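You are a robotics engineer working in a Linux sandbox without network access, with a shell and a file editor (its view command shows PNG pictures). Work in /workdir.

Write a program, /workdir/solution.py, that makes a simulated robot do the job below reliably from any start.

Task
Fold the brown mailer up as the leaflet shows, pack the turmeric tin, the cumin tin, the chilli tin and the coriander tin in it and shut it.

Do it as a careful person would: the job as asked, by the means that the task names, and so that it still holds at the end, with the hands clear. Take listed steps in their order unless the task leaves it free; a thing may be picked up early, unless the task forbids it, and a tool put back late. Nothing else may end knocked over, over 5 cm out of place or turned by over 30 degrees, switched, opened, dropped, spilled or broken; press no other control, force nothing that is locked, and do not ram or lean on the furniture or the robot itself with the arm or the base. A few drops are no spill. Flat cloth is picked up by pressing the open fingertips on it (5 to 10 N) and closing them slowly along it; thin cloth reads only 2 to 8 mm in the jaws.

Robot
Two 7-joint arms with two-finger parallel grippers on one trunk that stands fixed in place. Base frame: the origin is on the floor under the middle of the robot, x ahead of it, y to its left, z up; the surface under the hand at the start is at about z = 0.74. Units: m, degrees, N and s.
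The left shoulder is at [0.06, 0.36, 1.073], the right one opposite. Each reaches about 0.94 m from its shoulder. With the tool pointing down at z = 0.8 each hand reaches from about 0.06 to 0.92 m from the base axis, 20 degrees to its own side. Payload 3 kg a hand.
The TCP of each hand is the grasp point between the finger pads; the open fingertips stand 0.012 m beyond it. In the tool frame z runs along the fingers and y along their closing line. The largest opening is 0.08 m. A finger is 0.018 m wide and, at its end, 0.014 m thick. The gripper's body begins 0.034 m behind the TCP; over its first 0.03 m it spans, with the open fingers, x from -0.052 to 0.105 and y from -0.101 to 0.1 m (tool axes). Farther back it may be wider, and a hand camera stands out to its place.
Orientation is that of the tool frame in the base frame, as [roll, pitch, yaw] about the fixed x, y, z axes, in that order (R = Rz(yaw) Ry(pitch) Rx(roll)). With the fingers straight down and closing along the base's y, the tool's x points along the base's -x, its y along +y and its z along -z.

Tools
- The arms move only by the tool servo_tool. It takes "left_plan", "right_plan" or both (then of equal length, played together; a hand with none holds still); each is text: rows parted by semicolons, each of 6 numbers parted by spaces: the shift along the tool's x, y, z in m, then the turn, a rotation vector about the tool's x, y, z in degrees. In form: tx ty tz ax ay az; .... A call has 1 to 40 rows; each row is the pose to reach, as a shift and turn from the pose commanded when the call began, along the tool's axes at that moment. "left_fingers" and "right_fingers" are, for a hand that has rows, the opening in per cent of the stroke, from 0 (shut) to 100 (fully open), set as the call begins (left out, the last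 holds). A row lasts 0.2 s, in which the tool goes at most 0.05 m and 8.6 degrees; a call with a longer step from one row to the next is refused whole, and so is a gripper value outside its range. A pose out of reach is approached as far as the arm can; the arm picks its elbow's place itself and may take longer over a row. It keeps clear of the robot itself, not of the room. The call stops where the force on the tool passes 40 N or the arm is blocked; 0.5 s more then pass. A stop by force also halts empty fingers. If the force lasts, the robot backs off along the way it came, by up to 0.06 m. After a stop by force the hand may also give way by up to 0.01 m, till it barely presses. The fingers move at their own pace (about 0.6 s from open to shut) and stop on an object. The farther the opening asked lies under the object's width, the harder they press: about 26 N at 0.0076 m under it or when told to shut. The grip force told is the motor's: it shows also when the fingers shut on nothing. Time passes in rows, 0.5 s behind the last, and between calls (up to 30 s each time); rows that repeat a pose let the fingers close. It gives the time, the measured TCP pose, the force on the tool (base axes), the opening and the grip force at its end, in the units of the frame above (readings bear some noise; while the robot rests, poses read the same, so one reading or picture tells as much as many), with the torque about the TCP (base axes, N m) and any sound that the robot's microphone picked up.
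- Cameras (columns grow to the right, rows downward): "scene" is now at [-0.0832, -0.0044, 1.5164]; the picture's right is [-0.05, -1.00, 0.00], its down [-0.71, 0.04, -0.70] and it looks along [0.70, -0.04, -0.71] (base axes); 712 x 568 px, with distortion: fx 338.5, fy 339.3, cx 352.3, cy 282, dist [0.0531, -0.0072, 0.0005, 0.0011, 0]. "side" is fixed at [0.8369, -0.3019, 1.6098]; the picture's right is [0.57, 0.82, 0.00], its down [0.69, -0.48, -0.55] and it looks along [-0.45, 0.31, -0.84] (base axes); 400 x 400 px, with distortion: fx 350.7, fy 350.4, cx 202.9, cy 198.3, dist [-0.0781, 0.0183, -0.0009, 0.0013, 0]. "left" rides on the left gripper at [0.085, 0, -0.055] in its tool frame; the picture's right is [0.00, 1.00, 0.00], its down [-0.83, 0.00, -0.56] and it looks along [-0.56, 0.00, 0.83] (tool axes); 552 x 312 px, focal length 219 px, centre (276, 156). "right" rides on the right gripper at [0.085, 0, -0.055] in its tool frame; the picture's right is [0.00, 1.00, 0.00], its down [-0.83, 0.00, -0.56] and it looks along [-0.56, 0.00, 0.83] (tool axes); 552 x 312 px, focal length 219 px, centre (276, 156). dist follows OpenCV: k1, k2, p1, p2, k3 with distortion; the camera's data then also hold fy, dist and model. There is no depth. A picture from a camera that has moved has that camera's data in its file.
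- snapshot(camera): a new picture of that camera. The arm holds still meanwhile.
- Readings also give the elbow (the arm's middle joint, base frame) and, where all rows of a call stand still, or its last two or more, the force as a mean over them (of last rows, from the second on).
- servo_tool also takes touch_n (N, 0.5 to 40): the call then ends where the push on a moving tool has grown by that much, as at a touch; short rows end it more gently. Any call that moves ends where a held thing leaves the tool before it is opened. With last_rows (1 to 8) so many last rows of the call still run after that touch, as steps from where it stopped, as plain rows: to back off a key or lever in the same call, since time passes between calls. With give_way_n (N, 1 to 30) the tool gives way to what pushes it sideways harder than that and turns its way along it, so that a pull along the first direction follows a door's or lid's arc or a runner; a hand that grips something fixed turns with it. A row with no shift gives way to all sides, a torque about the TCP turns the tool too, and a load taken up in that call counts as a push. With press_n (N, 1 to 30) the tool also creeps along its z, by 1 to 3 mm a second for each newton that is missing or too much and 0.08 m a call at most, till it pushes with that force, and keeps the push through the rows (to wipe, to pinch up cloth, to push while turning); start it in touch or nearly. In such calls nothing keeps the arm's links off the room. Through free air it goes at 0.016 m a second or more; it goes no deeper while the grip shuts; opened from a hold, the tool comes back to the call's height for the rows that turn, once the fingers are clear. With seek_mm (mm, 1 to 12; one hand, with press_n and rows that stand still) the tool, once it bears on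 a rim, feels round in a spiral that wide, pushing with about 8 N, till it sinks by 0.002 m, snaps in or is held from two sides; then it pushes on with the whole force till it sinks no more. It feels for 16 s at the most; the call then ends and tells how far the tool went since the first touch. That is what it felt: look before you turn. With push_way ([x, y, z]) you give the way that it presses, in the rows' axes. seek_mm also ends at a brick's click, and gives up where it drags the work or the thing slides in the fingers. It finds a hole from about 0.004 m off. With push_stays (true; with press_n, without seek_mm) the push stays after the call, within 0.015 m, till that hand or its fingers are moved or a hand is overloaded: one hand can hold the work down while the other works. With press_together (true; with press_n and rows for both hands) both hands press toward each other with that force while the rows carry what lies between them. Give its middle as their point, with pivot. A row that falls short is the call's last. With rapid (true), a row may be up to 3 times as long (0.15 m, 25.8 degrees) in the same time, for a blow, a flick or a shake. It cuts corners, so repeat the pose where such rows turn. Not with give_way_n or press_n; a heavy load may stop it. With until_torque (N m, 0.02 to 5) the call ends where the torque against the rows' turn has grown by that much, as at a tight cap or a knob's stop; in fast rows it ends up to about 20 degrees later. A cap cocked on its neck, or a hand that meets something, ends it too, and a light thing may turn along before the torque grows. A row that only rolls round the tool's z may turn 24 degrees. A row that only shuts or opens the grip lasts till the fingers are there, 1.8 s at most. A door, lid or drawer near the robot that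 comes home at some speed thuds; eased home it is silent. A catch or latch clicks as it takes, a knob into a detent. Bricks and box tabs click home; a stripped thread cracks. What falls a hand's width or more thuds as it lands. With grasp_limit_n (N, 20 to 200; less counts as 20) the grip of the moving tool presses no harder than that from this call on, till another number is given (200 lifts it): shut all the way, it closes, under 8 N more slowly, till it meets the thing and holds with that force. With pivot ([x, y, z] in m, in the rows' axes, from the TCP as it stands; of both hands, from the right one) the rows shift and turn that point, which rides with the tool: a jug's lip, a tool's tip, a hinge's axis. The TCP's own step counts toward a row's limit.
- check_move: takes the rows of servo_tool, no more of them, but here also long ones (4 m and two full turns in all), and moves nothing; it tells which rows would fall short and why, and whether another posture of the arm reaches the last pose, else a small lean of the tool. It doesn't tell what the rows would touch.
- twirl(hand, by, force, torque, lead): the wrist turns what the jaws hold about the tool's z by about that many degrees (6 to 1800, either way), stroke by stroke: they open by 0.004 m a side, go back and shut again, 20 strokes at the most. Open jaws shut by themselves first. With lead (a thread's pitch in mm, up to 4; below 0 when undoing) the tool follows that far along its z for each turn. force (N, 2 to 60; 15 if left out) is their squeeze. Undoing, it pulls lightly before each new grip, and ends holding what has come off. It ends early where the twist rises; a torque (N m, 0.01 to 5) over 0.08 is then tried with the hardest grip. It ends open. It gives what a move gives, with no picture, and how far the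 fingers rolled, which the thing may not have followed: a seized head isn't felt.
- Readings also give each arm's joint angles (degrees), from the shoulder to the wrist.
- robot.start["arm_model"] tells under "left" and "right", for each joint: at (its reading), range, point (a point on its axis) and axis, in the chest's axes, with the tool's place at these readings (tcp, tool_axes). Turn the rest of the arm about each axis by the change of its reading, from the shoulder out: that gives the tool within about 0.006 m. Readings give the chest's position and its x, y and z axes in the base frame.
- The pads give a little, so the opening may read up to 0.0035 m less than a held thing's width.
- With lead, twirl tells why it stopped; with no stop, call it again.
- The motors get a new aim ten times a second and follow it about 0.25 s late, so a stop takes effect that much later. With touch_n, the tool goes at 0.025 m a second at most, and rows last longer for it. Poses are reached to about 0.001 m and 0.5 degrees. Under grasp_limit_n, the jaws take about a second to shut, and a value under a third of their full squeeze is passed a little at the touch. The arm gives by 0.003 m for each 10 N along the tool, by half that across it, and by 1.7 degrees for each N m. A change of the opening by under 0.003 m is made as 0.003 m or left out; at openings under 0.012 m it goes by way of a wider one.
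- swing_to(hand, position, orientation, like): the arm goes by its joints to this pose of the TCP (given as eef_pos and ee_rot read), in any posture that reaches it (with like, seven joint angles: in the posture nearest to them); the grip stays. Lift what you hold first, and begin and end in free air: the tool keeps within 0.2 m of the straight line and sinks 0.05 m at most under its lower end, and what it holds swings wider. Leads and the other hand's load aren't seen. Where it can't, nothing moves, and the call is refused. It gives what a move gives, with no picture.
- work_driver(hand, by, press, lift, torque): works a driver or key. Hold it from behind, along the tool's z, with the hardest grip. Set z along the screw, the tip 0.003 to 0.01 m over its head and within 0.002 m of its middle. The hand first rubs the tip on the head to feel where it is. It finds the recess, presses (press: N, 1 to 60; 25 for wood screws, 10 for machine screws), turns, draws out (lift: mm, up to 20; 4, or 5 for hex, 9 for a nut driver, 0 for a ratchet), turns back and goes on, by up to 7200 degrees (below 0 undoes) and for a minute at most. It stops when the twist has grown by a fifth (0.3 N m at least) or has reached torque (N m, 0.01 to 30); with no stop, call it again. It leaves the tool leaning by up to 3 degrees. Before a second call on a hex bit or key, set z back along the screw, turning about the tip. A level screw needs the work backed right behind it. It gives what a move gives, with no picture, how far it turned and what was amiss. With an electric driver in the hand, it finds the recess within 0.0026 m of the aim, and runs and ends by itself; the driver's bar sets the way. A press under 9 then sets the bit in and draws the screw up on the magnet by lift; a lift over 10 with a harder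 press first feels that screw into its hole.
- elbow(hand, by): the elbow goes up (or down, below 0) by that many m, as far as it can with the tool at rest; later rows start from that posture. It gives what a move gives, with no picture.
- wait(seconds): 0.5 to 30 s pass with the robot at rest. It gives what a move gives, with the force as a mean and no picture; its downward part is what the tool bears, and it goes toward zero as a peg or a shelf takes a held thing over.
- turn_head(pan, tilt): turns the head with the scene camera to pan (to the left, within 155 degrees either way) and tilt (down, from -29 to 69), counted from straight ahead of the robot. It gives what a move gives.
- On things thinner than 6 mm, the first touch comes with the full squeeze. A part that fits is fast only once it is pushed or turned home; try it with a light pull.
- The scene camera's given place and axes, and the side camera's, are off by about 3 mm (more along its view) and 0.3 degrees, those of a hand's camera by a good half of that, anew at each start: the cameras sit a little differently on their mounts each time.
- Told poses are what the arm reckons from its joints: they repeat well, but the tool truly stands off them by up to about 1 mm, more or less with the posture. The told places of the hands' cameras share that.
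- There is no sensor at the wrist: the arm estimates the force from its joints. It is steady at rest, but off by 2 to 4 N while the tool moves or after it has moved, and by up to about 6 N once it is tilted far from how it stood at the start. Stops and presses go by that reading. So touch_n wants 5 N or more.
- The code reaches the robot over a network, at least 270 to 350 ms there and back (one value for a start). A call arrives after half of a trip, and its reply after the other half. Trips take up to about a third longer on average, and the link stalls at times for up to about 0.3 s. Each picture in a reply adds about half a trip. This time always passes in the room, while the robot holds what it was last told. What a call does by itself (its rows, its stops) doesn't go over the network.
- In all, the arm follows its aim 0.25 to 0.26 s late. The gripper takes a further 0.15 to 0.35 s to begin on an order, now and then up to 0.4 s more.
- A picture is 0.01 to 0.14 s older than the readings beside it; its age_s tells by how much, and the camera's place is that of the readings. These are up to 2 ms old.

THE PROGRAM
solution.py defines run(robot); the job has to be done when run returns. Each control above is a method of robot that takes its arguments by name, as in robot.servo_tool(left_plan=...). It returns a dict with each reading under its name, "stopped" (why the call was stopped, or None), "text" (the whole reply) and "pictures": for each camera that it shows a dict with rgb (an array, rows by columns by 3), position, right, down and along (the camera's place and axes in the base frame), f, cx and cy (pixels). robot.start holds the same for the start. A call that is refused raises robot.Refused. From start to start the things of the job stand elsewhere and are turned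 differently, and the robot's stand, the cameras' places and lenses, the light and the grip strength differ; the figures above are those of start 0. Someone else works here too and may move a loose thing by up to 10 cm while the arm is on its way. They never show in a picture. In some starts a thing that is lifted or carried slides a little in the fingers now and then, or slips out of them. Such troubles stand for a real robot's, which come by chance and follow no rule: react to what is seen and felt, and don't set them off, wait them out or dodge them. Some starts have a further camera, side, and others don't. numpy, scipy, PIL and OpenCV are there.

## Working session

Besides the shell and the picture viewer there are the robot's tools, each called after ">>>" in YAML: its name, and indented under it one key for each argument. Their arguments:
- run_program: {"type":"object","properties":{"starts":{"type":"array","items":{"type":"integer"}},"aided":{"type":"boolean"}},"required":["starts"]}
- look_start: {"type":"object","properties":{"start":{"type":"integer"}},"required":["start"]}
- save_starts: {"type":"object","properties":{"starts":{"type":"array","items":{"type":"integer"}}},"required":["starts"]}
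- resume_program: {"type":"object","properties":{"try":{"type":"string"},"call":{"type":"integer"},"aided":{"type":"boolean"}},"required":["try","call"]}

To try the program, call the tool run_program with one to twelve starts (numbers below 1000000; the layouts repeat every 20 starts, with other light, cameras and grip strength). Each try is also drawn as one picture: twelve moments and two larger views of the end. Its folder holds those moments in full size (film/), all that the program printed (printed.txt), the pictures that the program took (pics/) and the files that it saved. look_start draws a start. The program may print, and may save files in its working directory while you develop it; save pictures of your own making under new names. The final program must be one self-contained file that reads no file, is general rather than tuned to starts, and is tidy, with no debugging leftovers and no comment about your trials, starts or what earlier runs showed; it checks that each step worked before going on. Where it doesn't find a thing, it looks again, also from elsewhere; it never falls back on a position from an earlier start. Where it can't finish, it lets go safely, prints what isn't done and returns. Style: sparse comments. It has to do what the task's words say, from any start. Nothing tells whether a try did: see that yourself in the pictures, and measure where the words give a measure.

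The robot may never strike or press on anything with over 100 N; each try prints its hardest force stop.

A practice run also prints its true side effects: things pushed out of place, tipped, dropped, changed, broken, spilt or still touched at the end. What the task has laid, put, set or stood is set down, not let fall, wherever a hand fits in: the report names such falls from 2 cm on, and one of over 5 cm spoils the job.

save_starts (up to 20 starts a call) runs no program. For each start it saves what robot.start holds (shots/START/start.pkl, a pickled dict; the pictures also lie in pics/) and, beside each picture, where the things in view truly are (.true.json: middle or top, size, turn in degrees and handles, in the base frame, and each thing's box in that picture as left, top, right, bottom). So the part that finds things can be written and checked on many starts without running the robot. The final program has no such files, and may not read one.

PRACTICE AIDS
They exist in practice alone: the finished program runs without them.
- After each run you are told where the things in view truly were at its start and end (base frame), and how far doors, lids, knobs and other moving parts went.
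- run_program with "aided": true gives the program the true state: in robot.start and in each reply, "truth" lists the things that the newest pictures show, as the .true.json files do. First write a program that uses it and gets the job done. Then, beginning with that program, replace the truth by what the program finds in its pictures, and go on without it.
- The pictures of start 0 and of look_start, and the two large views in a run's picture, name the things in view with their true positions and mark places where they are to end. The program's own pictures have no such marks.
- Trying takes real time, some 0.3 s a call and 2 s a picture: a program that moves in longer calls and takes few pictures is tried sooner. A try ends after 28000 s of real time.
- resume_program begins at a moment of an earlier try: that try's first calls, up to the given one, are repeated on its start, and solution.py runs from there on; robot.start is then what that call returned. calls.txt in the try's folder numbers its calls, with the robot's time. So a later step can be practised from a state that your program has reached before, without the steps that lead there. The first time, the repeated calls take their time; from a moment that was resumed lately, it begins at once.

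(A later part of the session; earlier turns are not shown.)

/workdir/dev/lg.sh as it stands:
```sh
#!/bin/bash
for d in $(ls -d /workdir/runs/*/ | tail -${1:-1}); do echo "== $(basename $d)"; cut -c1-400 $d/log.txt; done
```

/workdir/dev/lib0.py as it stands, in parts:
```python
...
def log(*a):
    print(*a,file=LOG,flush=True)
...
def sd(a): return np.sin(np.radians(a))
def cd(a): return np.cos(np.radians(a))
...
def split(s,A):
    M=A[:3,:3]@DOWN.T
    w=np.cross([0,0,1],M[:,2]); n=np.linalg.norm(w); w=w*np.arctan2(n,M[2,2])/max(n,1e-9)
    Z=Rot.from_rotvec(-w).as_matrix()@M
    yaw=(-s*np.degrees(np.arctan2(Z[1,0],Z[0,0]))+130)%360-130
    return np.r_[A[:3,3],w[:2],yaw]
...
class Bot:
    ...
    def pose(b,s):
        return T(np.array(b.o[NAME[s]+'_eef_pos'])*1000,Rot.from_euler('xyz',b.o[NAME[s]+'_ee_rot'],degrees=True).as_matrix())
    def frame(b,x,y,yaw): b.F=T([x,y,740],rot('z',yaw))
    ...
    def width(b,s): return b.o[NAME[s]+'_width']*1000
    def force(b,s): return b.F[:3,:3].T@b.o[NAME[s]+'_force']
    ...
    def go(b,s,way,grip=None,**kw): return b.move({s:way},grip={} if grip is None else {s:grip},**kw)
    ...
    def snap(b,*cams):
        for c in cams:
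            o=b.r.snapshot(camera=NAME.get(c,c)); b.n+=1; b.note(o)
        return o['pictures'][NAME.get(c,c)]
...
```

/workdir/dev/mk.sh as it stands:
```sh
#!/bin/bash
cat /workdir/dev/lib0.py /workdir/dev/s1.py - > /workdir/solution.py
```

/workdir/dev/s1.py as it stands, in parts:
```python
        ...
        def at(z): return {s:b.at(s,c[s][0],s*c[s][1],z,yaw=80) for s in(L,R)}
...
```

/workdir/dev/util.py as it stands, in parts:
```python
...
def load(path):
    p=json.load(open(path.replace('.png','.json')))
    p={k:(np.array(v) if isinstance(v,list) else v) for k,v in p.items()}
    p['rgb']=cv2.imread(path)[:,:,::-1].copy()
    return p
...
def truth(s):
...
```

```bash
cd /workdir; ls shots/8 shots/8/pics 2>/dev/null; python3 - <<'E'
import json,glob
f=sorted(glob.glob('shots/8/pics/*scene*.true.json')+glob.glob('shots/8/*scene*.true.json'))[0]
d=json.load(open(f))
for t in (d if isinstance(d,list) else d.get('things',d)): print(json.dumps(t)[:420])
E
cat dev/util.py dev/card.py
```

```text
shots/8:
pics
start.pkl

shots/8/pics:
000_left.json
000_left.png
000_left.true.json
000_right.json
000_right.png
000_right.true.json
000_scene.json
000_scene.png
000_scene.true.json
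000_side.json
000_side.png
000_side.true.json
{"name": "brown mailer", "centre": [0.36, -0.059, 0.741], "size": [0.186, 0.108, 0.003], "yaw": -74.0, "tilt": 0, "foot_top_z": [0.74, 0.743], "box": [338, 285, 409, 330]}
{"name": "turmeric tin", "centre": [0.498, 0.28, 0.753], "size": [0.04, 0.04, 0.026], "yaw": 157.0, "tilt": 0, "foot_top_z": [0.74, 0.766], "box": [259, 260, 273, 275]}
{"name": "brown mailer inside", "top": [0.363, -0.058, 0.743], "size": [0.142, 0.081], "yaw": -74.0}
{"name": "cumin tin", "centre": [0.472, 0.191, 0.753], "size": [0.04, 0.04, 0.026], "yaw": 104.0, "tilt": 0, "foot_top_z": [0.74, 0.766], "box": [286, 267, 300, 281]}
{"name": "chilli tin", "centre": [0.506, -0.215, 0.753], "size": [0.04, 0.04, 0.026], "yaw": -12.0, "tilt": 0, "foot_top_z": [0.74, 0.766], "box": [413, 259, 426, 273]}
{"name": "coriander tin", "centre": [0.645, -0.335, 0.753], "size": [0.04, 0.04, 0.026], "yaw": -128.0, "tilt": 0, "foot_top_z": [0.74, 0.766], "box": [442, 228, 455, 242]}
{"name": "brown mailer left lid wing", "centre": [0.488, 0.083, 0.741], "handles": [[0.494, 0.103, 0.741]], "moves": "turns", "axis": [0.96, 0.27, 0.0], "pivot": [0.491, 0.063, 0.741], "now": 0.0, "shut_open": [90.0, 0.0], "box": [318, 261, 337, 284]}
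{"name": "brown mailer left back ear", "centre": [0.406, 0.072, 0.741], "handles": [[0.397, 0.088, 0.741]], "moves": "turns", "axis": [0.96, 0.27, 0.0], "pivot": [0.415, 0.05, 0.741], "now": 0.0, "shut_open": [90.0, 0.0], "box": [321, 285, 338, 301]}
{"name": "brown mailer tuck flap", "centre": [0.589, 0.005, 0.741], "handles": [[0.604, 0.009, 0.741]], "moves": "turns", "axis": [0.27, -0.96, 0.0], "pivot": [0.565, -0.002, 0.741], "now": -0.0, "shut_open": [90.0, 0.0], "box": [329, 240, 375, 259]}
{"name": "brown mailer right inner wall", "centre": [0.409, -0.235, 0.741], "handles": [[0.414, -0.253, 0.741]], "moves": "turns", "axis": [-0.96, -0.27, 0.0], "pivot": [0.401, -0.209, 0.741], "now": 0.0, "shut_open": [90.0, 0.0], "box": [415, 279, 444, 309]}
{"name": "leaflet", "centre": [0.735, -0.014, 0.887], "size": [0.42, 0.121, 0.295], "yaw": -89.0, "tilt": 0, "foot_top_z": [0.74, 1.035], "box": [286, 138, 430, 232]}
{"name": "brown mailer lid", "centre": [0.515, -0.016, 0.741], "moves": "turns", "axis": [0.27, -0.96, 0.0], "pivot": [0.465, -0.03, 0.741], "now": -0.0, "shut_open": [90.0, 0.0], "box": [330, 249, 386, 284]}
{"name": "brown mailer left inner wall", "centre": [0.311, 0.116, 0.741], "handles": [[0.305, 0.135, 0.741]], "moves": "turns", "axis": [0.96, 0.27, 0.0], "pivot": [0.318, 0.09, 0.741], "now": 0.0, "shut_open": [90.0, 0.0], "box": [300, 304, 325, 339]}
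{"name": "brown mailer right wall top", "centre": [0.401, -0.205, 0.741], "moves": "turns", "axis": [-0.96, -0.27, 0.0], "pivot": [0.4, -0.202, 0.741], "now": 0.0, "shut_open": [90.0, 0.0], "box": [413, 282, 428, 309]}
{"name": "brown mailer left wall top", "centre": [0.319, 0.087, 0.741], "moves": "turns", "axis": [0.96, 0.27, 0.0], "pivot": [0.32, 0.084, 0.741], "now": 0.0, "shut_open": [90.0, 0.0], "box": [318, 304, 328, 335]}
{"name": "brown mailer right back ear", "centre": [0.467, -0.147, 0.741], "handles": [[0.469, -0.166, 0.741]], "moves": "turns", "axis": [-0.96, -0.27, 0.0], "pivot": [0.463, -0.124, 0.741], "now": 0.0, "shut_open": [90.0, 0.0], "box": [389, 271, 409, 285]}
import json,cv2,numpy as np
def load(path):
    p=json.load(open(path.replace('.png','.json')))
    p={k:(np.array(v) if isinstance(v,list) else v) for k,v in p.items()}
    p['rgb']=cv2.imread(path)[:,:,::-1].copy()
    return p
def project(p,P):
    d=np.asarray(P)-p['position']
    z=d@p['along']; x=d@p['right']/z; y=d@p['down']/z
    if 'dist' in p:
        k1,k2,p1,p2,k3=p['dist']; r=x*x+y*y; g=1+r*(k1+r*(k2+r*k3))
        x,y=x*g+2*p1*x*y+p2*(r+2*x*x),y*g+p1*(r+2*y*y)+2*p2*x*y
    return np.stack([p['cx']+p['f']*x,p['cy']+p.get('fy',p['f'])*y],-1)
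import glob
def truth(s):
    th={}
    for f in sorted(glob.glob(f'/workdir/shots/{s}/pics/*.true.json')):
        d=json.load(open(f))
        for t in (d if isinstance(d,list) else d['things']):
            if t['name']=='leaflet':
                if abs(t['yaw']+90)<40: th['L']=t
            else: th[t['name']]=t
    return th
def ortho(p,xr,yr,z=0.74,s=1000):
    X,Y=np.meshgrid(np.arange(xr[1],xr[0],-1/s),np.arange(yr[1],yr[0],-1/s),indexing='ij')
    q=project(p,np.stack([X,Y,X*0+z],-1)).astype(np.float32)
    return cv2.remap(np.ascontiguousarray(p['rgb'][:,:,::-1]),q[...,0],q[...,1],cv2.INTER_LINEAR)
# card model: panel sample points in the box frame, clearance to the hand's parts
import numpy as np,cv2
from kin import *
def fill(poly,step=3):
    poly=np.array(poly,float); lo,hi=poly.min(0),poly.max(0)
    P=[(x,y) for x in np.arange(lo[0],hi[0],step*2) for y in np.arange(lo[1],hi[1],step*2) if cv2.pointPolygonTest(poly.astype(np.float32),(float(x),float(y)),False)>=0]
    for a,c in zip(poly,np.roll(poly,1,0)): P+=list(np.linspace(a,c,int(np.linalg.norm(a-c)/2)+2))
    P=np.array(P); return np.c_[P,P[:,0]*0+1.3,P[:,0]*0+1]
def rect(a,b,c,d): return [(a,c),(b,c),(b,d),(a,d)]
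PAN={'base':(None,None,None,rect(-54,54,-93,93)),
 'fw':('base',(-54,0),(0,1),rect(-108.5,-54,-89,89)),'bw':('base',(54,0),(0,-1),rect(54,109,-89,89)),
 'lid':('bw',(109,0),(0,-1),rect(109,214,-82,82)),'tf':('lid',(214,0),(0,-1),rect(214,262.5,-77,77))}
for s,n in((1,'l'),(-1,'r')):
    m=lambda P:[(u,s*v) for u,v in P]
    ear=[(56.5,89),(56.5,138),(93,138),(107,124),(107,89)]
    PAN[n+'fe']=('fw',(0,s*89),(s,0),m([(-u,v) for u,v in ear])); PAN[n+'be']=('bw',(0,s*89),(s,0),m(ear))
    PAN[n+'ow']=('base',(0,s*93),(s,0),m(rect(-54,54,93,148))); PAN[n+'wt']=(n+'ow',(0,s*148),(s,0),m(rect(-52,52,148,154)))
    PAN[n+'iw']=(n+'wt',(0,s*154),(s,0),m(rect(-50,50,154,208)))
    PAN[n+'lw']=('lid',(0,s*82),(s,0),m([(112,82),(112,88),(125,101),(152,125),(165,128),(192,127),(205,86),(205,82)]))
PTS={k:fill(v[3]) for k,v in PAN.items()}
def frames(A,F=np.eye(4)):
    M={'base':F}
    for k,(par,p,ax,_) in PAN.items():
        if par: M[k]=M[par]@screw(np.array([*ax,0.]),np.array([*p,1.3]),A.get(k,0))
    return M
def box(P,lo,hi):
    d=np.maximum(np.array(lo)-P,P-np.array(hi)); return np.linalg.norm(np.maximum(d,0),axis=1)+np.minimum(d.max(1),0)
def seg(P,a,c,r):
    a,c=np.array(a,float),np.array(c,float); t=np.clip((P-a)@(c-a)/max((c-a)@(c-a),1e-9),0,1); return np.linalg.norm(P-a-t[:,None]*(c-a),axis=1)-r
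def parts(P,w):
    D={}
    for n,g in(('f+',1),('f-',-1)):
        Q=P*[1,g,1]; Q[:,1]-=w/2; sl=np.clip((-4-Q[:,2])*.5,0,12)
        d=np.c_[abs(Q[:,0])-9,np.maximum(-Q[:,1],Q[:,1]-14-sl),np.maximum(Q[:,2]-12.4,-34-Q[:,2])]
        D[n]=np.linalg.norm(np.maximum(d,0),axis=1)+np.minimum(d.max(1),0)
    D['body']=box(P,(-20,-101,-100),(20,101,-34)); D['box']=box(P,(-52,-15,-78),(-20,15,-42))
    D['cam']=np.minimum(seg(P,(93,0,-65),(93,0,-65),19),seg(P,(30,0,-92),(80,0,-72),7)); D['l7']=seg(P,(0,0,-145),(0,0,-210),46)
    return D
CORN=np.array([[x,y,z,1] for x in(-20,20) for y in(-101,101) for z in(-100,-34)]+[[-52,y,z,1] for y in(-15,15) for z in(-78,-42)])
def near(b,B,A,w=0,skip=(),F=None):
    """least gaps of the hand at B to the panels at angles A: {(part,panel):gap}"""
    M=frames(A,b.F if F is None else F); out={}
    for k in PAN:
        P=(PTS[k]@(inv(B)@M[k]).T)[:,:3]
        for n,d in parts(P,w).items():
            if not(n[0]=='f' and k in skip): out[n,k]=d.min()-1.3
    out['body','table']=(CORN@B.T)[:,2].min()-740; out['cam','table']=(B@[93,0,-65,1])[2]-19-740
    out['f','table']=min((B@[x,y,12.4,1])[2] for x in(-9,9) for y in(-w/2-14,w/2+14))-740
    return out
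def worst(o,n=3): return ' '.join(f'{a}/{c}:{d:.0f}' for (a,c),d in sorted(o.items(),key=lambda x:x[1])[:n])
```

```bash
cd /workdir; python3 - <<'E'
import sys; sys.path.insert(0,'dev')
from util import *
import collections
A=collections.defaultdict(list)
for s in range(20):
    th=truth(s); m=th['brown mailer']
    # frame by lsq from pivots
    ks=[k for k in th if 'pivot' in th[k]]
    c=np.array(m['centre'][:2])*1000; w=np.radians(m['yaw']+90)
    for k in ks:
        for f in('pivot','centre'):
            d=np.array(th[k][f][:2])*1000-c
            A[k[13:].replace('left ','').replace('right ',''),f].append([d@[np.cos(w),np.sin(w)],abs(d@[-np.sin(w),np.cos(w)]),th[k][f][2]*1000-740, 1 if 'left' in k else -1 if 'right' in k else 0])
for k in sorted(A):
    a=np.array(A[k]); print(k,len(a),a[:,:3].mean(0).round(2),a[:,:3].std(0).round(2))
E
cat runs/040_start8/calls.txt | sed -n '205,220p' | cut -c1-160
```

```text
('back ear', 'centre') 35 [ 80.14 113.55   1.  ] [0.78 0.69 0.  ]
('back ear', 'pivot') 35 [82.36 89.88  1.  ] [0.67 0.65 0.  ]
('back wall', 'centre') 6 [82.16  0.51  1.  ] [0.23 0.33 0.  ]
('back wall', 'pivot') 6 [54.52  0.42  1.  ] [0.26 0.27 0.  ]
('front ear', 'centre') 10 [-79.74 113.73   1.  ] [0.8  0.45 0.  ]
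('front ear', 'pivot') 10 [-82.   89.9   1. ] [0.67 0.59 0.  ]
('front wall', 'centre') 3 [-81.01   0.29   1.  ] [0.29 0.19 0.  ]
('front wall', 'pivot') 3 [-53.87   0.21   1.  ] [0.4  0.05 0.  ]
('inner wall', 'centre') 31 [  0.2  182.13   1.  ] [1.15 0.44 0.  ]
('inner wall', 'pivot') 31 [  0.28 155.07   1.  ] [0.97 0.43 0.  ]
('lid', 'centre') 11 [161.46   1.2    1.  ] [0.53 0.46 0.  ]
('lid', 'pivot') 11 [109.04   0.73   1.  ] [0.59 0.44 0.  ]
('lid wing', 'centre') 27 [162.17 102.08   1.  ] [0.76 1.02 0.  ]
('lid wing', 'pivot') 27 [159.82  82.17   1.  ] [0.74 1.06 0.  ]
('outer wall', 'centre') 23 [  0.21 121.04   1.  ] [0.81 0.37 0.  ]
('outer wall', 'pivot') 23 [ 0.29 93.24  1.  ] [0.54 0.48 0.  ]
('tuck flap', 'centre') 10 [237.67   1.84   1.  ] [0.42 0.49 0.  ]
('tuck flap', 'pivot') 10 [213.51   1.56   1.  ] [0.47 0.38 0.  ]
('wall top', 'centre') 31 [  0.25 151.82   1.  ] [0.84 0.41 0.  ]
('wall top', 'pivot') 31 [1.1000e-01 1.4839e+02 1.0000e+00] [0.91 0.37 0.  ]
205 497.8 s servo_tool
206 498.2 s snapshot
207 499.9 s servo_tool
208 500.3 s snapshot
209 502.1 s servo_tool
210 502.4 s snapshot
211 504.2 s servo_tool
212 504.6 s snapshot
213 506.8 s servo_tool
214 507.2 s snapshot
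215 509.9 s servo_tool
216 510.2 s snapshot
```

```bash
cd /workdir; dev/mk.sh <<'E'
def tab(b,tag=''):
    a=np.cumsum([b.th['right '+k]['now'] for k in('outer wall','wall top','inner wall')])
    v=93+np.dot([55,6,55.5],cd(a)); z=1.3+np.dot([55,6,55.5],sd(a))
    log('   ',tag,'w%.2f'%b.width(R),np.diff([0,*a]),'tab v%.2f z%.2f'%(v,z),b.force(R),[l[:120] for l in b.o['text'].split('\n') if not l.startswith(('time','left_','right_','chest','head'))][:3])
def main(b):
    b.frame(500,0,0); b.strict=False; s=R
    b.snap(s); tab(b,'start'); log(list(b.o.keys()))
    b.go(s,b.at(s,-8,90,21),grip=24,hold=10); b.snap(s); tab(b)
    for w in(17,13.5,11.9,11.6,11.3,11,10.7,10.4,10.1,9.8,9.5):
        b.go(s,b.at(s,-8,90,21),grip=w,hold=14); tab(b,str(w))
    b.go(s,b.at(s,-8,90,21),grip=24,hold=14); tab(b,'open')
E
```

```text
(no output)
```

>>> resume_program:
  try: "040_start8"
  call: 214
  aided: true

```text
start 8: the program ran to its end; ended at 566 s after 16 calls; force stops 0; side effects: kit right side is still touched; kit right inner is still touched; kit flap is still touched; picture: runs/046_start8/film.png
truly, at the start (base frame, m): brown mailer middle [0.36, -0.059, 0.741], turned -74.0 degrees; turmeric tin middle [0.498, 0.28, 0.753], turned 157.0 degrees; brown mailer inside top [0.363, -0.058, 0.743], turned -74.0 degrees; cumin tin middle [0.472, 0.191, 0.753], turned 104.0 degrees; chilli tin middle [0.506, -0.215, 0.753], turned -12.0 degrees; coriander tin middle [0.645, -0.335, 0.753], turned -128.0 degrees; brown mailer left lid wing middle [0.488, 0.083, 0.741], turned to 0.0 degrees (shut 90.0, open 0.0); brown mailer left back ear middle [0.406, 0.072, 0.741], turned to 0.0 degrees (shut 90.0, open 0.0); brown mailer tuck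 flap middle [0.589, 0.005, 0.741], turned to -0.0 degrees (shut 90.0, open 0.0); brown mailer right inner wall middle [0.409, -0.235, 0.741], turned to 0.0 degrees (shut 90.0, open 0.0); leaflet middle [0.735, -0.014, 0.887], turned -89.0 degrees; brown mailer lid middle [0.515, -0.016, 0.741], turned to -0.0 degrees (shut 90.0, open 0.0); brown mailer left inner wall middle [0.311, 0.116, 0.741], turned to 0.0 degrees (shut 90.0, open 0.0); brown mailer right wall top middle [0.401, -0.205, 0.741], turned to 0.0 degrees (shut 90.0, open 0.0); brown mailer left wall top middle [0.319, 0.087, 0.741], turned to 0.0 degrees (shut 90.0, open 0.0); brown mailer right back ear middle [0.467, -0.147, 0.741], turned to 0.0 degrees (shut 90.0, open 0.0)
truly, at the end (base frame, m): brown mailer middle [0.499, -0.006, 0.742], turned -86.0 degrees; turmeric tin middle [0.609, 0.29, 0.753], turned -158.0 degrees; brown mailer inside top [0.503, -0.005, 0.743], turned -86.0 degrees; cumin tin middle [0.57, 0.195, 0.753], turned 102.0 degrees; chilli tin middle [0.58, -0.289, 0.753], turned -27.0 degrees; coriander tin middle [0.645, -0.335, 0.753], turned -128.0 degrees; brown mailer right inner wall middle [0.504, -0.084, 0.774], turned to 92.7 degrees (shut 90.0, open 0.0); brown mailer right outer wall middle [0.505, -0.099, 0.769], turned to 88.3 degrees (shut 90.0, open 0.0); brown mailer right front ear middle [0.473, -0.098, 0.769], turned to 89.3 degrees (shut 90.0, open 0.0); brown mailer right wall top middle [0.505, -0.097, 0.798], turned to 67.9 degrees (shut 90.0, open 0.0); brown mailer tuck flap middle [0.535, -0.003, 0.924], turned to 1.6 degrees (shut 90.0, open 0.0); brown mailer left lid wing middle [0.538, 0.099, 0.849], turned to 0.6 degrees (shut 90.0, open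 0.0); brown mailer front wall middle [0.443, -0.009, 0.769], turned to 86.6 degrees (shut 90.0, open 0.0); brown mailer right lid wing middle [0.551, -0.104, 0.849], turned to 0.2 degrees (shut 90.0, open 0.0); brown mailer lid middle [0.545, -0.003, 0.849], turned to 5.4 degrees (shut 90.0, open 0.0); brown mailer back wall middle [0.552, -0.002, 0.769], turned to 91.5 degrees (shut 90.0, open 0.0)
truly, parts that move: brown mailer left lid wing turns from 90 (shut) to 0 (open) degrees: 0 at the start, 0 to 0.6 on the way, 0.6 at the end; brown mailer left back ear turns from 90 (shut) to 0 (open) degrees: 0 at the start, 0 to 0 on the way, 0 at the end; brown mailer tuck flap turns from 90 (shut) to 0 (open) degrees: -0 at the start, -0 to 1.8 on the way, 1.6 at the end; brown mailer right inner wall turns from 90 (shut) to 0 (open) degrees: 0 at the start, 0 to 110.4 on the way, 92.7 at the end; brown mailer lid turns from 90 (shut) to 0 (open) degrees: -0 at the start, -0 to 6.3 on the way, 5.4 at the end; brown mailer left inner wall turns from 90 (shut) to 0 (open) degrees: 0 at the start, 0 to 0 on the way, 0 at the end; brown mailer right wall top turns from 90 (shut) to 0 (open) degrees: 0 at the start, 0 to 72.5 on the way, 67.9 at the end; brown mailer left wall top turns from 90 (shut) to 0 (open) degrees: 0 at the start, 0 to 0 on the way, 0 at the end
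```

```bash
cd /workdir; dev/lg.sh
```

```text
== 046_start8
    start w9.40 [ 90.   69.7 110.4] tab v87.47 z2.88 [0.1 0.6 6.4] ['taken']
['stopped', 'text', 'time', 'left_eef_pos', 'left_ee_rot', 'left_force', 'left_wrist_torque', 'left_width', 'left_finger_force', 'left_joint angles', 'left_elbow', 'right_eef_pos', 'right_ee_rot', 'right_force', 'right_wrist_torque', 'right_width', 'right_finger_force', 'right_joint angles', 'right_elbow', 'chest position', 'chest axes', 'head pan, tilt', 'taken', 'truth', 'pictures', 'arm_model']
     w24.40 [88.4 70.8 90.7] tab v69.85 z6.29 [ 0.9 -0.5  0.7] ["right joints allow a turn about the tool's z of: [130.0, -280.0]", 'the right wrist leant on something, up to 5 N']
    17 w15.60 [ 89.3  72.5 100.2] tab v80.25 z3.21 [ 1.  -0.6  0.5] ["right joints allow a turn about the tool's z of: [130.0, -280.0]"]
[5]  t=518 r F[ 1 -1  0] w13.5 stopped in row 2 (right hand): the held thing left the tool; the commanded pose is now the 
    13.5 w13.30 [ 89.6  70.8 104.7] tab v82.99 z3.01 [-1.  -0.5  0.4] ["right joints allow a turn about the tool's z of: [130.0, -280.0]"]
    11.9 w11.70 [ 89.8  69.7 107.7] tab v84.86 z2.97 [-0.9 -0.9  0.1] ["right joints allow a turn about the tool's z of: [130.0, -280.0]"]
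    11.6 w11.70 [ 89.8  69.8 107.7] tab v84.95 z2.95 [-1.  -0.7  0.1] ["right joints allow a turn about the tool's z of: [130.0, -280.0]"]
    11.3 w11.70 [ 89.8  69.8 107.6] tab v84.86 z2.96 [-1.1 -0.8  0.4] ["right joints allow a turn about the tool's z of: [130.0, -280.0]"]
    11 w11.70 [ 89.8  69.9 107.6] tab v84.95 z2.94 [-1.1 -1.   0.4] ["right joints allow a turn about the tool's z of: [130.0, -280.0]"]
    10.7 w10.90 [ 89.9  69.3 108.9] tab v85.65 z2.96 [-0.8 -0.9  0.4] ["right joints allow a turn about the tool's z of: [130.0, -280.0]"]
    10.4 w10.90 [ 89.9  69.4 108.9] tab v85.74 z2.95 [-1.  -1.   0.4] ["right joints allow a turn about the tool's z of: [130.0, -280.0]"]
    10.1 w10.70 [ 89.9  69.6 109.2] tab v86.22 z2.92 [-1.  -1.2  0.4] ["right joints allow a turn about the tool's z of: [130.0, -280.0]"]
    9.8 w10.70 [ 89.9  69.6 109.2] tab v86.22 z2.92 [-1.  -1.2  0.2] ["right joints allow a turn about the tool's z of: [130.0, -280.0]"]
    9.5 w10.40 [ 89.9  69.7 109.6] tab v86.70 z2.90 [-1.  -1.2  0.3] ["right joints allow a turn about the tool's z of: [130.0, -280.0]"]
    open w24.40 [88.3 67.9 92.7] tab v69.16 z6.92 [-1.  -1.   0.4] ["right joints allow a turn about the tool's z of: [130.0, -280.0]"]
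```

```bash
cd /workdir; cat >> dev/s1.py <<'E'
def tab(b,s,tag=''):
    a=np.cumsum([b.th[NAME[s]+' '+k]['now'] for k in('outer wall','wall top','inner wall')])
    v=93.24+np.dot([55.15,6.7,56.1],cd(a)); z=1.3+np.dot([55.15,6.7,56.1],sd(a))
    log('   ',tag,'w%.2f'%b.width(s),np.diff([0,*a]),'tab v%.2f z%.2f'%(v,z),b.force(s),'tipz%.1f'%(b.pose(s)[2,3]-752.4),[l[:120] for l in b.o['text'].split('\n') if not l.startswith(('time','left_','right_','chest','head','right joints','left joints'))][:3])
E
dev/mk.sh <<'E'
def main(b):
    b.frame(500,0,0); b.strict=False; s=R
    b.snap(s); tab(b,s,'start')
    b.go(s,b.at(s,-8,90,21),grip=13.5,hold=6); tab(b,s)
    b.go(s,b.at(s,-8,90,21),grip=10.3,hold=8); tab(b,s)
    for z in(15,12,9,6,4,2,1,0,-1,-2):
        ok=b.go(s,b.at(s,-8,90,z),v=8,hold=4); tab(b,s,str(z))
        if not ok: break
    b.go(s,b.cmd[s],grip=0,hold=6); tab(b,s,'shut')
    b.go(s,b.at(s,-8,90,21),grip=24,hold=14); tab(b,s,'open')
E
```

```text
(no output)
```

>>> resume_program:
  try: "040_start8"
  call: 214
  aided: true

```text
start 8: the program ran to its end; ended at 542 s after 16 calls; force stops 0; side effects: kit flap is still touched; picture: runs/047_start8/film.png
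truly, at the start (base frame, m): brown mailer middle [0.36, -0.059, 0.741], turned -74.0 degrees; turmeric tin middle [0.498, 0.28, 0.753], turned 157.0 degrees; brown mailer inside top [0.363, -0.058, 0.743], turned -74.0 degrees; cumin tin middle [0.472, 0.191, 0.753], turned 104.0 degrees; chilli tin middle [0.506, -0.215, 0.753], turned -12.0 degrees; coriander tin middle [0.645, -0.335, 0.753], turned -128.0 degrees; brown mailer left lid wing middle [0.488, 0.083, 0.741], turned to 0.0 degrees (shut 90.0, open 0.0); brown mailer left back ear middle [0.406, 0.072, 0.741], turned to 0.0 degrees (shut 90.0, open 0.0); brown mailer tuck flap middle [0.589, 0.005, 0.741], turned to -0.0 degrees (shut 90.0, open 0.0); brown mailer right inner wall middle [0.409, -0.235, 0.741], turned to 0.0 degrees (shut 90.0, open 0.0); leaflet middle [0.735, -0.014, 0.887], turned -89.0 degrees; brown mailer lid middle [0.515, -0.016, 0.741], turned to -0.0 degrees (shut 90.0, open 0.0); brown mailer left inner wall middle [0.311, 0.116, 0.741], turned to 0.0 degrees (shut 90.0, open 0.0); brown mailer right wall top middle [0.401, -0.205, 0.741], turned to 0.0 degrees (shut 90.0, open 0.0); brown mailer left wall top middle [0.319, 0.087, 0.741], turned to 0.0 degrees (shut 90.0, open 0.0); brown mailer right back ear middle [0.467, -0.147, 0.741], turned to 0.0 degrees (shut 90.0, open 0.0)
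truly, at the end (base frame, m): brown mailer middle [0.499, 0.002, 0.742], turned -87.0 degrees; turmeric tin middle [0.609, 0.29, 0.753], turned -158.0 degrees; brown mailer inside top [0.503, 0.002, 0.743], turned -87.0 degrees; cumin tin middle [0.57, 0.195, 0.753], turned 102.0 degrees; chilli tin middle [0.58, -0.289, 0.753], turned -27.0 degrees; coriander tin middle [0.645, -0.335, 0.753], turned -128.0 degrees; brown mailer right outer wall middle [0.503, -0.092, 0.769], turned to 89.5 degrees (shut 90.0, open 0.0); brown mailer right inner wall middle [0.503, -0.085, 0.77], turned to 89.6 degrees (shut 90.0, open 0.0); brown mailer right front ear middle [0.472, -0.09, 0.768], turned to 89.4 degrees (shut 90.0, open 0.0); brown mailer right wall top middle [0.503, -0.088, 0.797], turned to 89.7 degrees (shut 90.0, open 0.0); brown mailer tuck flap middle [0.534, 0.003, 0.924], turned to 1.7 degrees (shut 90.0, open 0.0); brown mailer left lid wing middle [0.54, 0.106, 0.849], turned to 0.6 degrees (shut 90.0, open 0.0); brown mailer right lid wing middle [0.549, -0.098, 0.849], turned to 0.1 degrees (shut 90.0, open 0.0); brown mailer lid middle [0.545, 0.004, 0.848], turned to 6.3 degrees (shut 90.0, open 0.0); brown mailer front wall middle [0.444, -0.001, 0.769], turned to 88.0 degrees (shut 90.0, open 0.0); brown mailer back wall middle [0.553, 0.004, 0.769], turned to 91.4 degrees (shut 90.0, open 0.0)
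truly, parts that move: brown mailer left lid wing turns from 90 (shut) to 0 (open) degrees: 0 at the start, 0 to 0.6 on the way, 0.6 at the end; brown mailer left back ear turns from 90 (shut) to 0 (open) degrees: 0 at the start, 0 to 0 on the way, 0 at the end; brown mailer tuck flap turns from 90 (shut) to 0 (open) degrees: -0 at the start, -0 to 2.1 on the way, 1.7 at the end; brown mailer right inner wall turns from 90 (shut) to 0 (open) degrees: 0 at the start, 0 to 110.4 on the way, 89.6 at the end; brown mailer lid turns from 90 (shut) to 0 (open) degrees: -0 at the start, -0 to 6.8 on the way, 6.3 at the end; brown mailer left inner wall turns from 90 (shut) to 0 (open) degrees: 0 at the start, 0 to 0 on the way, 0 at the end; brown mailer right wall top turns from 90 (shut) to 0 (open) degrees: 0 at the start, 0 to 91.1 on the way, 89.7 at the end; brown mailer left wall top turns from 90 (shut) to 0 (open) degrees: 0 at the start, 0 to 0 on the way, 0 at the end
```

```bash
cd /workdir; dev/lg.sh
```

```text
== 047_start8
    start w9.40 [ 90.   69.7 110.4] tab v87.05 z2.67 [0.1 0.6 6.4] tipz22.9 ['taken']
     w14.00 [ 89.7  71.3 103. ] tab v81.33 z2.84 [ 1.  -2.2  4.1] tipz20.0 ['the right wrist leant on something, up to 5 N']
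     w11.20 [ 90.3  69.7 108.5] tab v85.19 z2.66 [ 1.8 -2.9  4. ] tipz19.9 []
[4]  t=516 r F[0 0 1] w10.4 stopped in row 8 (right hand): the held thing left the tool; the commanded pose is now the 
    15 w10.40 [ 89.8  75.8 104.1] tab v86.65 z2.02 [ 1.6 -0.7  0.8] tipz15.1 []
    12 w10.40 [ 89.7  77.1 103.1] tab v86.91 z1.88 [ 1.9 -1.2  4.4] tipz12.6 []
[7]  t=522 r F[-1 -3 10] w10.4  {'heard': 'click, click'}
    9 w10.40 [89.7 80.2 99.9] tab v86.74 z1.52 [-1.  -3.1 10.5] tipz12.3 ['heard: click, click']
    6 w10.70 [90.  80.4 99.2] tab v86.24 z1.47 [-3.  -4.3 17.6] tipz12.1 []
[9]  t=526 r F[-4 -4 20] w10.9 ERR[0.2 0.1 7.3] 0.4  
    4 w10.90 [89.6 87.2 93.2] tab v86.94 z0.72 [-3.9 -3.9 20.4] tipz11.3 []
[10]  t=528 r F[-5 -6 24] w11.2 ERR[0.2 0.5 9. ] 0.4  
    2 w11.20 [89.8 90.  90.5] tab v87.03 z0.37 [-5.1 -6.  24.4] tipz11.0 []
[11]  t=530 r F[-6 -5 27] w10.9 ERR[ 0.3  0.4 10. ] 0.4  
    1 w10.90 [89.7 90.2 90.3] tab v87.02 z0.36 [-5.9 -5.  26.8] tipz11.0 []
[12]  t=532 r F[-7 -5 29] w10.9 ERR[ 0.3  0.4 11. ] 0.4  
    0 w10.90 [89.7 90.2 90.3] tab v87.02 z0.36 [-6.8 -5.3 29.2] tipz11.0 []
[13]  t=534 r F[-8 -6 32] w11.2 ERR[ 0.4  0.5 11.9] 0.5  
    -1 w11.20 [89.7 90.3 90.2] tab v87.02 z0.35 [-7.5 -5.7 31.7] tipz10.9 []
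[14]  t=536 r F[-8 -6 34] w11.2 ERR[ 0.5  0.6 12.9] 0.5  
    -2 w11.20 [89.8 90.3 90.1] tab v86.93 z0.34 [-8.3 -6.2 34.2] tipz10.9 []
[15]  t=538 r F[-5 -6 31] w9.6 ERR[ 1.1  1.1 12.9] 0.8  
    shut w9.60 [89.8 91.1 89.5] tab v87.12 z0.25 [-5.4 -6.1 30.8] tipz10.9 []
    open w23.70 [89.5 89.7 89.6] tab v85.85 z0.45 [ 1.4 -1.2  0.2] tipz20.8 []
```

```bash
cd /workdir
ls runs/040_start8; for n in 025 026 040; do d=$(ls -d runs/${n}_start8); f=$(ls $d/*.py 2>/dev/null); echo "== $f"; [ -n "$f" ] && sed -n '/^def main/,$p' $f; done; head -40 runs/040_start8/log.txt | cut -c1-200
```

```text
calls.txt
film
film.png
log.txt
pics
printed.txt
solution.py
== runs/025_start8/solution.py
def main(b):
    rest(b,L); rest(b,R)
    locate(b,'side',L,R)
    prebend(b,234)
    raise_back(b)
    rest(b,L); rest(b,R)
    take_front(b,R,60,out=12); carry(b,500,0,0); b.snap('side'); b.ang()
== runs/026_start8/solution.py
def main(b):
    b.frame(321.1,70.1,-4.3)
    prebend(b,234)
    raise_back(b)
    rest(b,L); rest(b,R)
    take_front(b,L,60,out=12); carry(b,500,0,0); b.snap('side'); b.ang()
== runs/040_start8/solution.py
def main(b):
    b.frame(500,-1,0); b.hold=(L,60,12)
    rest(b,R); let_go(b); b.go(L,b.at(L,-54,194,110,yaw=90)); hold_side(b,L)
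    def on(a,r=42): return b.at(R,-54-r*cd(a)-1.3*sd(a),30,1.3+r*sd(a)-1.3*cd(a),back=-20,tip=(-9,0))
    b.go(R,[b.at(R,-60,200,130),b.at(R,-85,30,100,back=-20),on(60)],grip=0,v=200)
    b.go(R,[on(a) for a in range(70,141,5)],v=50,tag='140'); b.snap(R); b.ang()
    b.go(R,[on(145),on(151)],v=10,tag='151'); b.snap(R); b.ang()
    b.wait(25); b.ang()
    b.go(R,[on(a) for a in range(140,59,-10)]+[b.at(R,-85,30,100,back=-20),b.at(R,-60,200,130)],v=100); b.snap('scene'); b.ang()
    b.go(L,b.shift(L,dz=100)); rest(b,R); b.go(L,b.at(L,-54,194,110,yaw=90))
    take_front(b,L,60,12,th=86); b.snap('scene'); b.ang()
    b.go(L,held(b,th=99),w=20,tag='prop')
    do_back_ear(b,R); b.go(L,held(b),w=20); b.go(R,b.shift(R,dv=60,dz=60)); b.snap('scene'); b.ang(); rest(b,R); b.snap('scene'); b.ang()
    do_front_ear(b,R); b.snap('scene'); b.ang()
    raise_side(b,R,beta=22); roll_side(b,R); prop_lid(b,L); pinch_side(b,R)
[2] rest t=316 r F[ 0 -1 -1] w0.0  
[9] press t=330 l F[-4  3 21] w49.9  
[11] 140 t=337 r F[-6  0  3] w0.0  
       at [ 1 -1  1] yaw 1 tilt 0 bw=78 fw=136 lfe=-2 lid=4? rfe=-2 tf=2?
[13] 151 t=339 r F[-10  -4  12] w0.0  
       at [ 2 -1  1] yaw 1 tilt 0 bw=78 fw=143 lfe=-11 lid=4? rfe=-11 tf=2?
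       at [ 2 -1  1] yaw 1 tilt 0 bw=78 fw=145 lfe=-20 lid=4? rfe=-20 tf=2?
       at [ 2 -1  2] yaw 1 tilt 0 bw=78? fw=145? lfe=-8 lid=4? rfe=-8 tf=2?
[20] rest t=377 r F[1 0 0] w0.0  
[23] take t=383 l F[2 1 0] w2.9  
       at [-1 -2  2] yaw 0 tilt 1 bw=77 fw=90 lfe=-8 lid=4 rfe=-8 tf=2?
[26] prop t=386 l F[-1  1  0] w2.9  
[27] be0 t=389 r F[ 2 -1  1] w0.0  
[28] be15 t=391 r F[ 2 -1  0] w0.0  
       at [-2 -3  2] yaw -1 tilt 0 bw=77? fw=99 lfe=-8 lid=4? rbe=12 rfe=-8? tf=2?
[30] be45 t=393 r F[ 2 -3  0] w0.0  
       at [-2 -3  2] yaw -1 tilt 0 bw=77? fw=99 lfe=-8 lid=4? rbe=44 rfe=-8 tf=2?
[32] be75 t=395 r F[ 1 -3  1] w0.0  
       at [-1 -2  2] yaw 0 tilt 0 bw=77? fw=99 lfe=-8 lid=4? rbe=78 rfe=-8 tf=2?
[34] be95 t=397 r F[ 0 -4  1] w0.0  
       at [ 0 -2  2] yaw 0 tilt 0 bw=77? fw=99 lfe=-8 lid=4? rbe=96 rfe=-8 tf=2?
[36] be125 t=399 r F[-1 -2  2] w0.0  
       at [ 0 -2  2] yaw 0 tilt 0 bw=81 fw=99 lfe=-8 lid=4? rbe=129 rfe=-8 tf=2?
       at [ 0 -3  2] yaw 0 tilt 0 bw=78? fw=99 lfe=-8 lid=4? rbe=76 rfe=-8 tf=2?
       at [-1 -2  2] yaw 0 tilt 0 bw=76 fw=90 lfe=-8 lid=4? rbe=76? rfe=-8? tf=2?
[45] rest t=421 r F[1 1 0] w0.0  
       at [-1 -2  2] yaw 0 tilt 0 bw=76 fw=90 lfe=-8 lid=3 rbe=76? rfe=-8 tf=2?
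[48] fe t=430 r F[ 0 -2 -1] w0.0  
       at [-1 -2  2] yaw 0 tilt 0 bw=75 fw=90 lfe=-8 lid=3? rbe=76 rfe=160 tf=2?
       at [-1 -2  2] yaw 0 tilt 0 bw=75? fw=90 lfe=-8 lid=3 rbe=76 rfe=88 tf=2?
       at [-1 -2  2] yaw 0 tilt 0 bw=75? fw=90 lfe=-8 lid=3 rbe=76 rfe=88 tf=2?
[53] pitched t=440 l F[-1  1  0] w2.9  
       at [ 3 -2 22] yaw 0 tilt 22 bw=74 fw=87 lfe=-8 lid=3? rbe=76? rfe=88? tf=2?
[55] under t=442 r F[-1 -6  1] w0.0  
       at [ 4 -1 22] yaw 0 tilt 21 bw=74 fw=88 lfe=-8 lid=3? rbe=76? rfe=88 tf=2?
[58] level t=446 l F[0 3 2] w2.9 r F[-2 -4  0] w0.0  
       at [ 1 -1  2] yaw 1 tilt 0 bw=74 fw=90 lfe=-8 lid=3? rbe=76? rfe=88 riw=6 row=9 rwt=7 tf=2?
[61] down t=448 l F[-1  5 10] w2.9  
[62] 25 t=450 r F[ 0 -5 -2] w0.0  
       at [ 1 -1  2] yaw 1 tilt 0 bw=74? fw=90 lfe=-8 lid=3? rbe=76 rfe=88 riw=11 row=20 rwt=12 tf=2?
```

```bash
cd /workdir; cut -c1-200 runs/025_start8/log.txt | head -60; cut -c1-200 runs/026_start8/log.txt | head -50; cat dev/kin.py
```

```text
[2] rest t=166 l F[0 0 0] w80.1  
[4] rest t=171 r F[ 0 -1  1] w0.0  
frame 321.1 70.1 -4.3
       at [0 0 2] yaw 0 tilt 0 
[9] take t=180 l F[1 1 0] w2.6 stopped in row 5 (left hand): the force on the tool passed its limit at 40 N (the readings 
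   !! ["left joints allow a turn about the tool's z of: [140.0, -220.0]", 'stops so far: 1, the hardest at 40 N', 'stopped in row 5 (left hand): the force on the tool passed its limit at 40 N (the rea
HALT
[2] take t=179 r F[ 0 -1  1] w2.9  
[4] moved t=184 r F[-1  0  0] w2.9  
       at [ 2 -1  2] yaw 0 tilt 0 fw=89
[8] press t=197 l F[-6  4 24] w0.0 ERR[ 1.  -0.6  9.2] 0.3  
[9] bent t=202 r F[-2 -2 -1] w2.9  
       at [30 -1 48] yaw 0 tilt 58 bw=58 fw=76 low=2
[11] back t=216 r F[ 2 -2  0] w2.9  
[13] down t=221 r F[ 0 -1  2] w2.9  
       at [ 2 -1  2] yaw 0 tilt 0 bw=30? fw=89
[16] press t=231 l F[-2  3 24] w50.4  
[21] behind t=241 r F[0 0 2] w0.0  
[22] 92 t=245 r F[ 2 -2  0] w0.0  
       at [ 0 -1  2] yaw -1 tilt 0 bw=84 fw=79? lid=11
[24] 124 t=248 r F[2 0 0] w0.0  
       at [ 0 -1  2] yaw -1 tilt 0 bw=84? fw=79 lid=10
[26] 148 t=251 r F[2 0 1] w0.0  
       at [ 0 -1  2] yaw -1 tilt 0 bw=84? fw=79 lbe=-2 lid=16 tf=2
       at [ 1 -2  2] yaw -1 tilt 0 bw=84? fw=79 lbe=-4 lid=15 tf=2
[29] off t=287 r F[0 0 0] w0.0  
       at [ 0 -1  1] yaw -1 tilt 0 bw=80? fw=79? lid=5? tf=2?
[35] rest t=297 l F[ 0 -1  0] w50.4  
[37] rest t=300 r F[ 0  0 -1] w0.0  
[39] take t=306 l F[1 0 2] w2.9  
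[41] moved t=310 l F[0 0 0] w2.9  
       at [ 0 -1  3] yaw 0 tilt 1 bw=78 fw=90 lid=4 tf=2?
       at [ 0 -1  3] yaw 0 tilt 1 bw=78 fw=90 lid=4 tf=2?
import numpy as np,pickle
from scipy.spatial.transform import Rotation as Rot
exec(open('/workdir/dev/lib0.py').read().replace("LOG=open('log.txt','w')","import sys; LOG=sys.stdout"))
AM=pickle.load(open('/workdir/shots/7/start.pkl','rb'))['arm_model']
def screw(ax,p,deg):
    M=Rot.from_rotvec(np.radians(deg)*ax).as_matrix(); return T(p-M@p,M)
class Arm:
    def __init__(a,s):
        m=AM[NAME[s]]; a.s=s; a.q0=np.array(m['at']); a.rng=np.array(m['range'])
        a.ax=np.array(m['axis']); a.ax/=np.linalg.norm(a.ax,axis=1)[:,None]
        a.p=np.array(m['point'])*1000+[0,0,1073]
        a.tool=T(np.array(m['tcp'])*1000+[0,0,1073],Rot.from_matrix(np.array(m['tool_axes']).T).as_matrix())
        p,ax=a.p,a.ax.copy(); S=[]; ax[4]*=-s
        def cap(l,n,A,B,r):
            for t in np.linspace(0,1,max(2,int(np.linalg.norm(B-A)/20)+1)): S.append((l,n,A+(B-A)*t,r))
        b=-s*ax[5]*np.sign(ax[5][1])
        cap(2,'upper',p[1],p[2],58); cap(3,'elbow',p[3]-ax[3]*50,p[3]+ax[3]*50,58)
        cap(4,'fore',p[4]-ax[4]*384,p[4]-ax[4]*210,56)
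        cap(4,'fore2',p[4]-ax[4]*200+b*40,p[4]-ax[4]*60+b*85,36)
        cap(4,'bulge',p[4]+b*40,p[4]+b*85,46)
        cap(5,'l6',p[4]-b*5,p[6]+[0,0,107],46)
        cap(5,'l6top',p[6]+[0,0,150],p[6]+[0,0,80],44)
        cap(6,'l7',p[6]+[0,0,80],p[6]+[0,0,40],44)
        W=lambda *x:(a.tool@[*x,1])[:3]
        cap(6,'knob',W(0,-s*0,-135),W(0,-70,-135),22)
        for z in(-54,-80): cap(6,'body',W(0,-81,z),W(0,81,z),21)
        cap(6,'box',W(-38,0,-56),W(-38,0,-66),17); cap(6,'cam',W(93,0,-65),W(93,0,-65),19); cap(6,'brk',W(30,0,-92),W(80,0,-72),7)
        a.S=S; a.l=np.array([x[0] for x in S]); a.c=np.array([[*x[2],1] for x in S]); a.r=np.array([x[3] for x in S])
    def fk(a,q):
        M=np.eye(4); Ms=[]; J=[]
        for i in range(7):
            J.append((M[:3,:3]@a.ax[i],(M@[*a.p[i],1])[:3]))
            M=M@screw(a.ax[i],a.p[i],q[i]-a.q0[i]); Ms.append(M)
        E=M@a.tool
        return E,np.array(Ms),np.array([[*np.cross(w,E[:3,3]-p)/1000,*w] for w,p in J]).T
    def spheres(a,q):
        return np.einsum('nij,nj->ni',a.fk(q)[1][a.l],a.c)[:,:3]
    def ik(a,q,B,null=None):
        q=np.array(q,float)
        for _ in range(200):
            E,_,J=a.fk(q); e=np.r_[(B-E)[:3,3]/1000,Rot.from_matrix(B[:3,:3]@E[:3,:3].T).as_rotvec()]
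            Jp=J.T@inv(J@J.T+1e-5*np.eye(6)); d=Jp@e
            if null is not None: d+=(np.eye(7)-Jp@J)@np.radians(null-q)*.2
            q+=np.degrees(d*min(1,.1/max(abs(d).max(),1e-9)))
            if abs(d).max()<3e-4: break
        return q
ARM={s:Arm(s) for s in(L,R)}
def clear(ql,qr):
    A,B=ARM[L],ARM[R]; d=np.linalg.norm(A.spheres(ql)[:,None]-B.spheres(qr)[None],axis=2)-A.r[:,None]-B.r[None]
    i,j=np.unravel_index(d.argmin(),d.shape); return round(d.min()),A.S[i][1],B.S[j][1]
if __name__=='__main__':
    for tag,ql,qr in [('blk',[17.3,30.8,11.9,128.3,0.4,34.9,-154.7],[18.4,-3.7,17.1,149.4,-26.9,22.2,60.6]),
      ('blk',[16.3,28.6,14.1,133.5,0.1,31.5,-152.4],[-65.1,-38.4,131.8,140.3,56.3,14.6,22.0]),
      ('touch',[22.7,9.2,13.8,139.7,-2.4,31.2,-51.3],[-2.4,14.9,40.6,136.0,-16.4,33.3,-39.1]),
      ('ok',[28.4,5.9,5.2,143.7,-1.3,30.4,34.6],[-25.9,9.4,57.1,144.2,-16.4,32.0,45.0]),
      ('ok',[14.0,7.9,22.1,144.5,29.8,21.1,-81.4],[-10.2,19.5,49.9,133.4,-25.6,36.0,-30.9]),
      ('blk?',[5.7,8.8,30.1,143.8,63.2,22.5,-113.5],[-9.6,20.1,50.0,132.3,-26.3,38.1,-29.8]),
      ('touch',[13.3,7.9,22.9,144.4,29.0,21.1,-80.5],[-6.3,17.1,45.3,139.3,1.8,18.9,-55.0])]:
        print(tag,clear(ql,qr),ARM[L].fk(ql)[0][:3,3],ARM[R].fk(qr)[0][:3,3])
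    print(ARM[L].ax,ARM[L].rng)
def stand(s,q):
    A=ARM[s]; c=A.spheres(q); k=A.l>=3
    d=np.linalg.norm(np.maximum(0,np.c_[c[k,0]-155,c[k,2]-740]),axis=1)-A.r[k]
    return round(d.min())
def table(s,q):
    A=ARM[s]; c=A.spheres(q); d=c[:,2]-740-A.r; i=d.argmin(); return round(d[i]),A.S[i][1]
def wall(q): return round((ARM[R].spheres(q)[:,1]-ARM[R].r).min()+530)
def margin(s,q):
    d=np.minimum(q-ARM[s].rng[:,0],ARM[s].rng[:,1]-q); return round(d.min()),int(d.argmin())+1
class Fake:
    def __init__(f,null=0):
        f.q={s:ARM[s].q0.copy() for s in(L,R)}; f.c={s:ARM[s].fk(f.q[s])[0] for s in(L,R)}; f.start=f.out(); f.worst=[]
    def out(f):
        o=dict(time=0,stopped=None,text='',pictures={})
        for s in(L,R):
            n=NAME[s]; o.update({n+'_eef_pos':f.c[s][:3,3]/1000,n+'_ee_rot':Rot.from_matrix(f.c[s][:3,:3]).as_euler('xyz',degrees=True),n+'_width':0,n+'_force':np.zeros(3),n+'_joint angles':f.q[s].round(1)})
        return o
    def servo_tool(f,**a):
        P={s:[np.array(r.split(),float) for r in a[NAME[s]+'_plan'].split(';')] for s in(L,R) if NAME[s]+'_plan' in a}; c0=dict(f.c)
        for i in range(len(list(P.values())[0])):
            for s in P:
                f.c[s]=c0[s]@T(P[s][i][:3]*1000,Rot.from_rotvec(P[s][i][3:],degrees=True).as_matrix()); f.q[s]=ARM[s].ik(f.q[s],f.c[s])
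            f.worst.append((clear(f.q[L],f.q[R]),min(stand(s,f.q[s]) for s in P),min(margin(s,f.q[s])+(NAME[s][0],) for s in P),min(table(s,f.q[s]) for s in P),wall(f.q[R])))
        return f.out()
    def swing_to(f,hand,position,orientation,like=None):
        s=L if hand=='left' else R; f.c[s]=T(np.array(position)*1000,Rot.from_euler('xyz',orientation,degrees=True).as_matrix())
        f.q[s]=ARM[s].ik(like,f.c[s],np.array(like,float)); return f.out()
    def wait(f,seconds): return f.out()
    def report(f):
        w=f.worst; f.worst=[]
        return ('arms',min(x[0] for x in w),'stand',min(x[1] for x in w),'joint',min(x[2] for x in w),'table',min(x[3] for x in w),'wall',min(x[4] for x in w)) if w else ''
def dry(verbose=True):
    f=Fake(); b=Bot(f); b.ang=lambda *a:None; b.snap=lambda *a:None
    b.rep=lambda tag,hs:print(tag,*f.report()) if tag and verbose else None
    return f,b
def family(s,B,q=None):
    A=ARM[s]; E=A.fk(A.q0)[0]; q=A.q0
    mid=join(s,np.r_[560,s*100,950,0,0,split(s,B)[5]/2])
    for X,Y in((E,mid),(mid,B)):
        p,r=split(s,X),split(s,Y)
        for t in np.linspace(0,1,8): q=A.ik(q,join(s,p+(r-p)*t))
    out=[q]
    for sg in(1,-1):
        x=q; prev=None
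        for _ in range(14):
            n=np.linalg.svd(A.fk(x)[2])[2][-1]
            if prev is None: n*=sg*np.sign(n[0]-n[2]+1e-9)
            elif n@prev<0: n=-n
            prev=n; x=A.ik(x+n*14,B)
            out=out+[x] if sg>0 else [x]+out
    return out
def elbow(s,q): return (ARM[s].fk(q)[1][2]@[*ARM[s].p[3],1])[:3]
def track(s,q,path,step=True):
    Q=[]; A=ARM[s]; P=[path[0]]
    for X,Y in zip(path,path[1:]):
        p,r=split(s,X),split(s,Y); n=max(1,int(max(gap(X,Y)[0]/25,gap(X,Y)[1]/8))); P+=[join(s,p+(r-p)*(i+1)/n) for i in range(n)]
    for B in P: q=A.ik(q,B); Q.append(q)
    return np.array(Q)
def sph(s,Q): return np.array([ARM[s].spheres(q) for q in Q])
def cl2(s,SA,SB):
    A,B=ARM[s],ARM[-s]; d=np.linalg.norm(SA[:,:,None]-SB[:,None],axis=3)-A.r[None,:,None]-B.r[None,None]
    k,i,j=np.unravel_index(d.argmin(),d.shape); return round(d.min()),A.S[i][1],B.S[j][1]
def good(s,Q):
    return min(margin(s,q)[0] for q in Q), min(table(s,q)[0] for q in Q), round(np.abs(np.diff(Q,axis=0)).max()) if len(Q)>1 else 0
```

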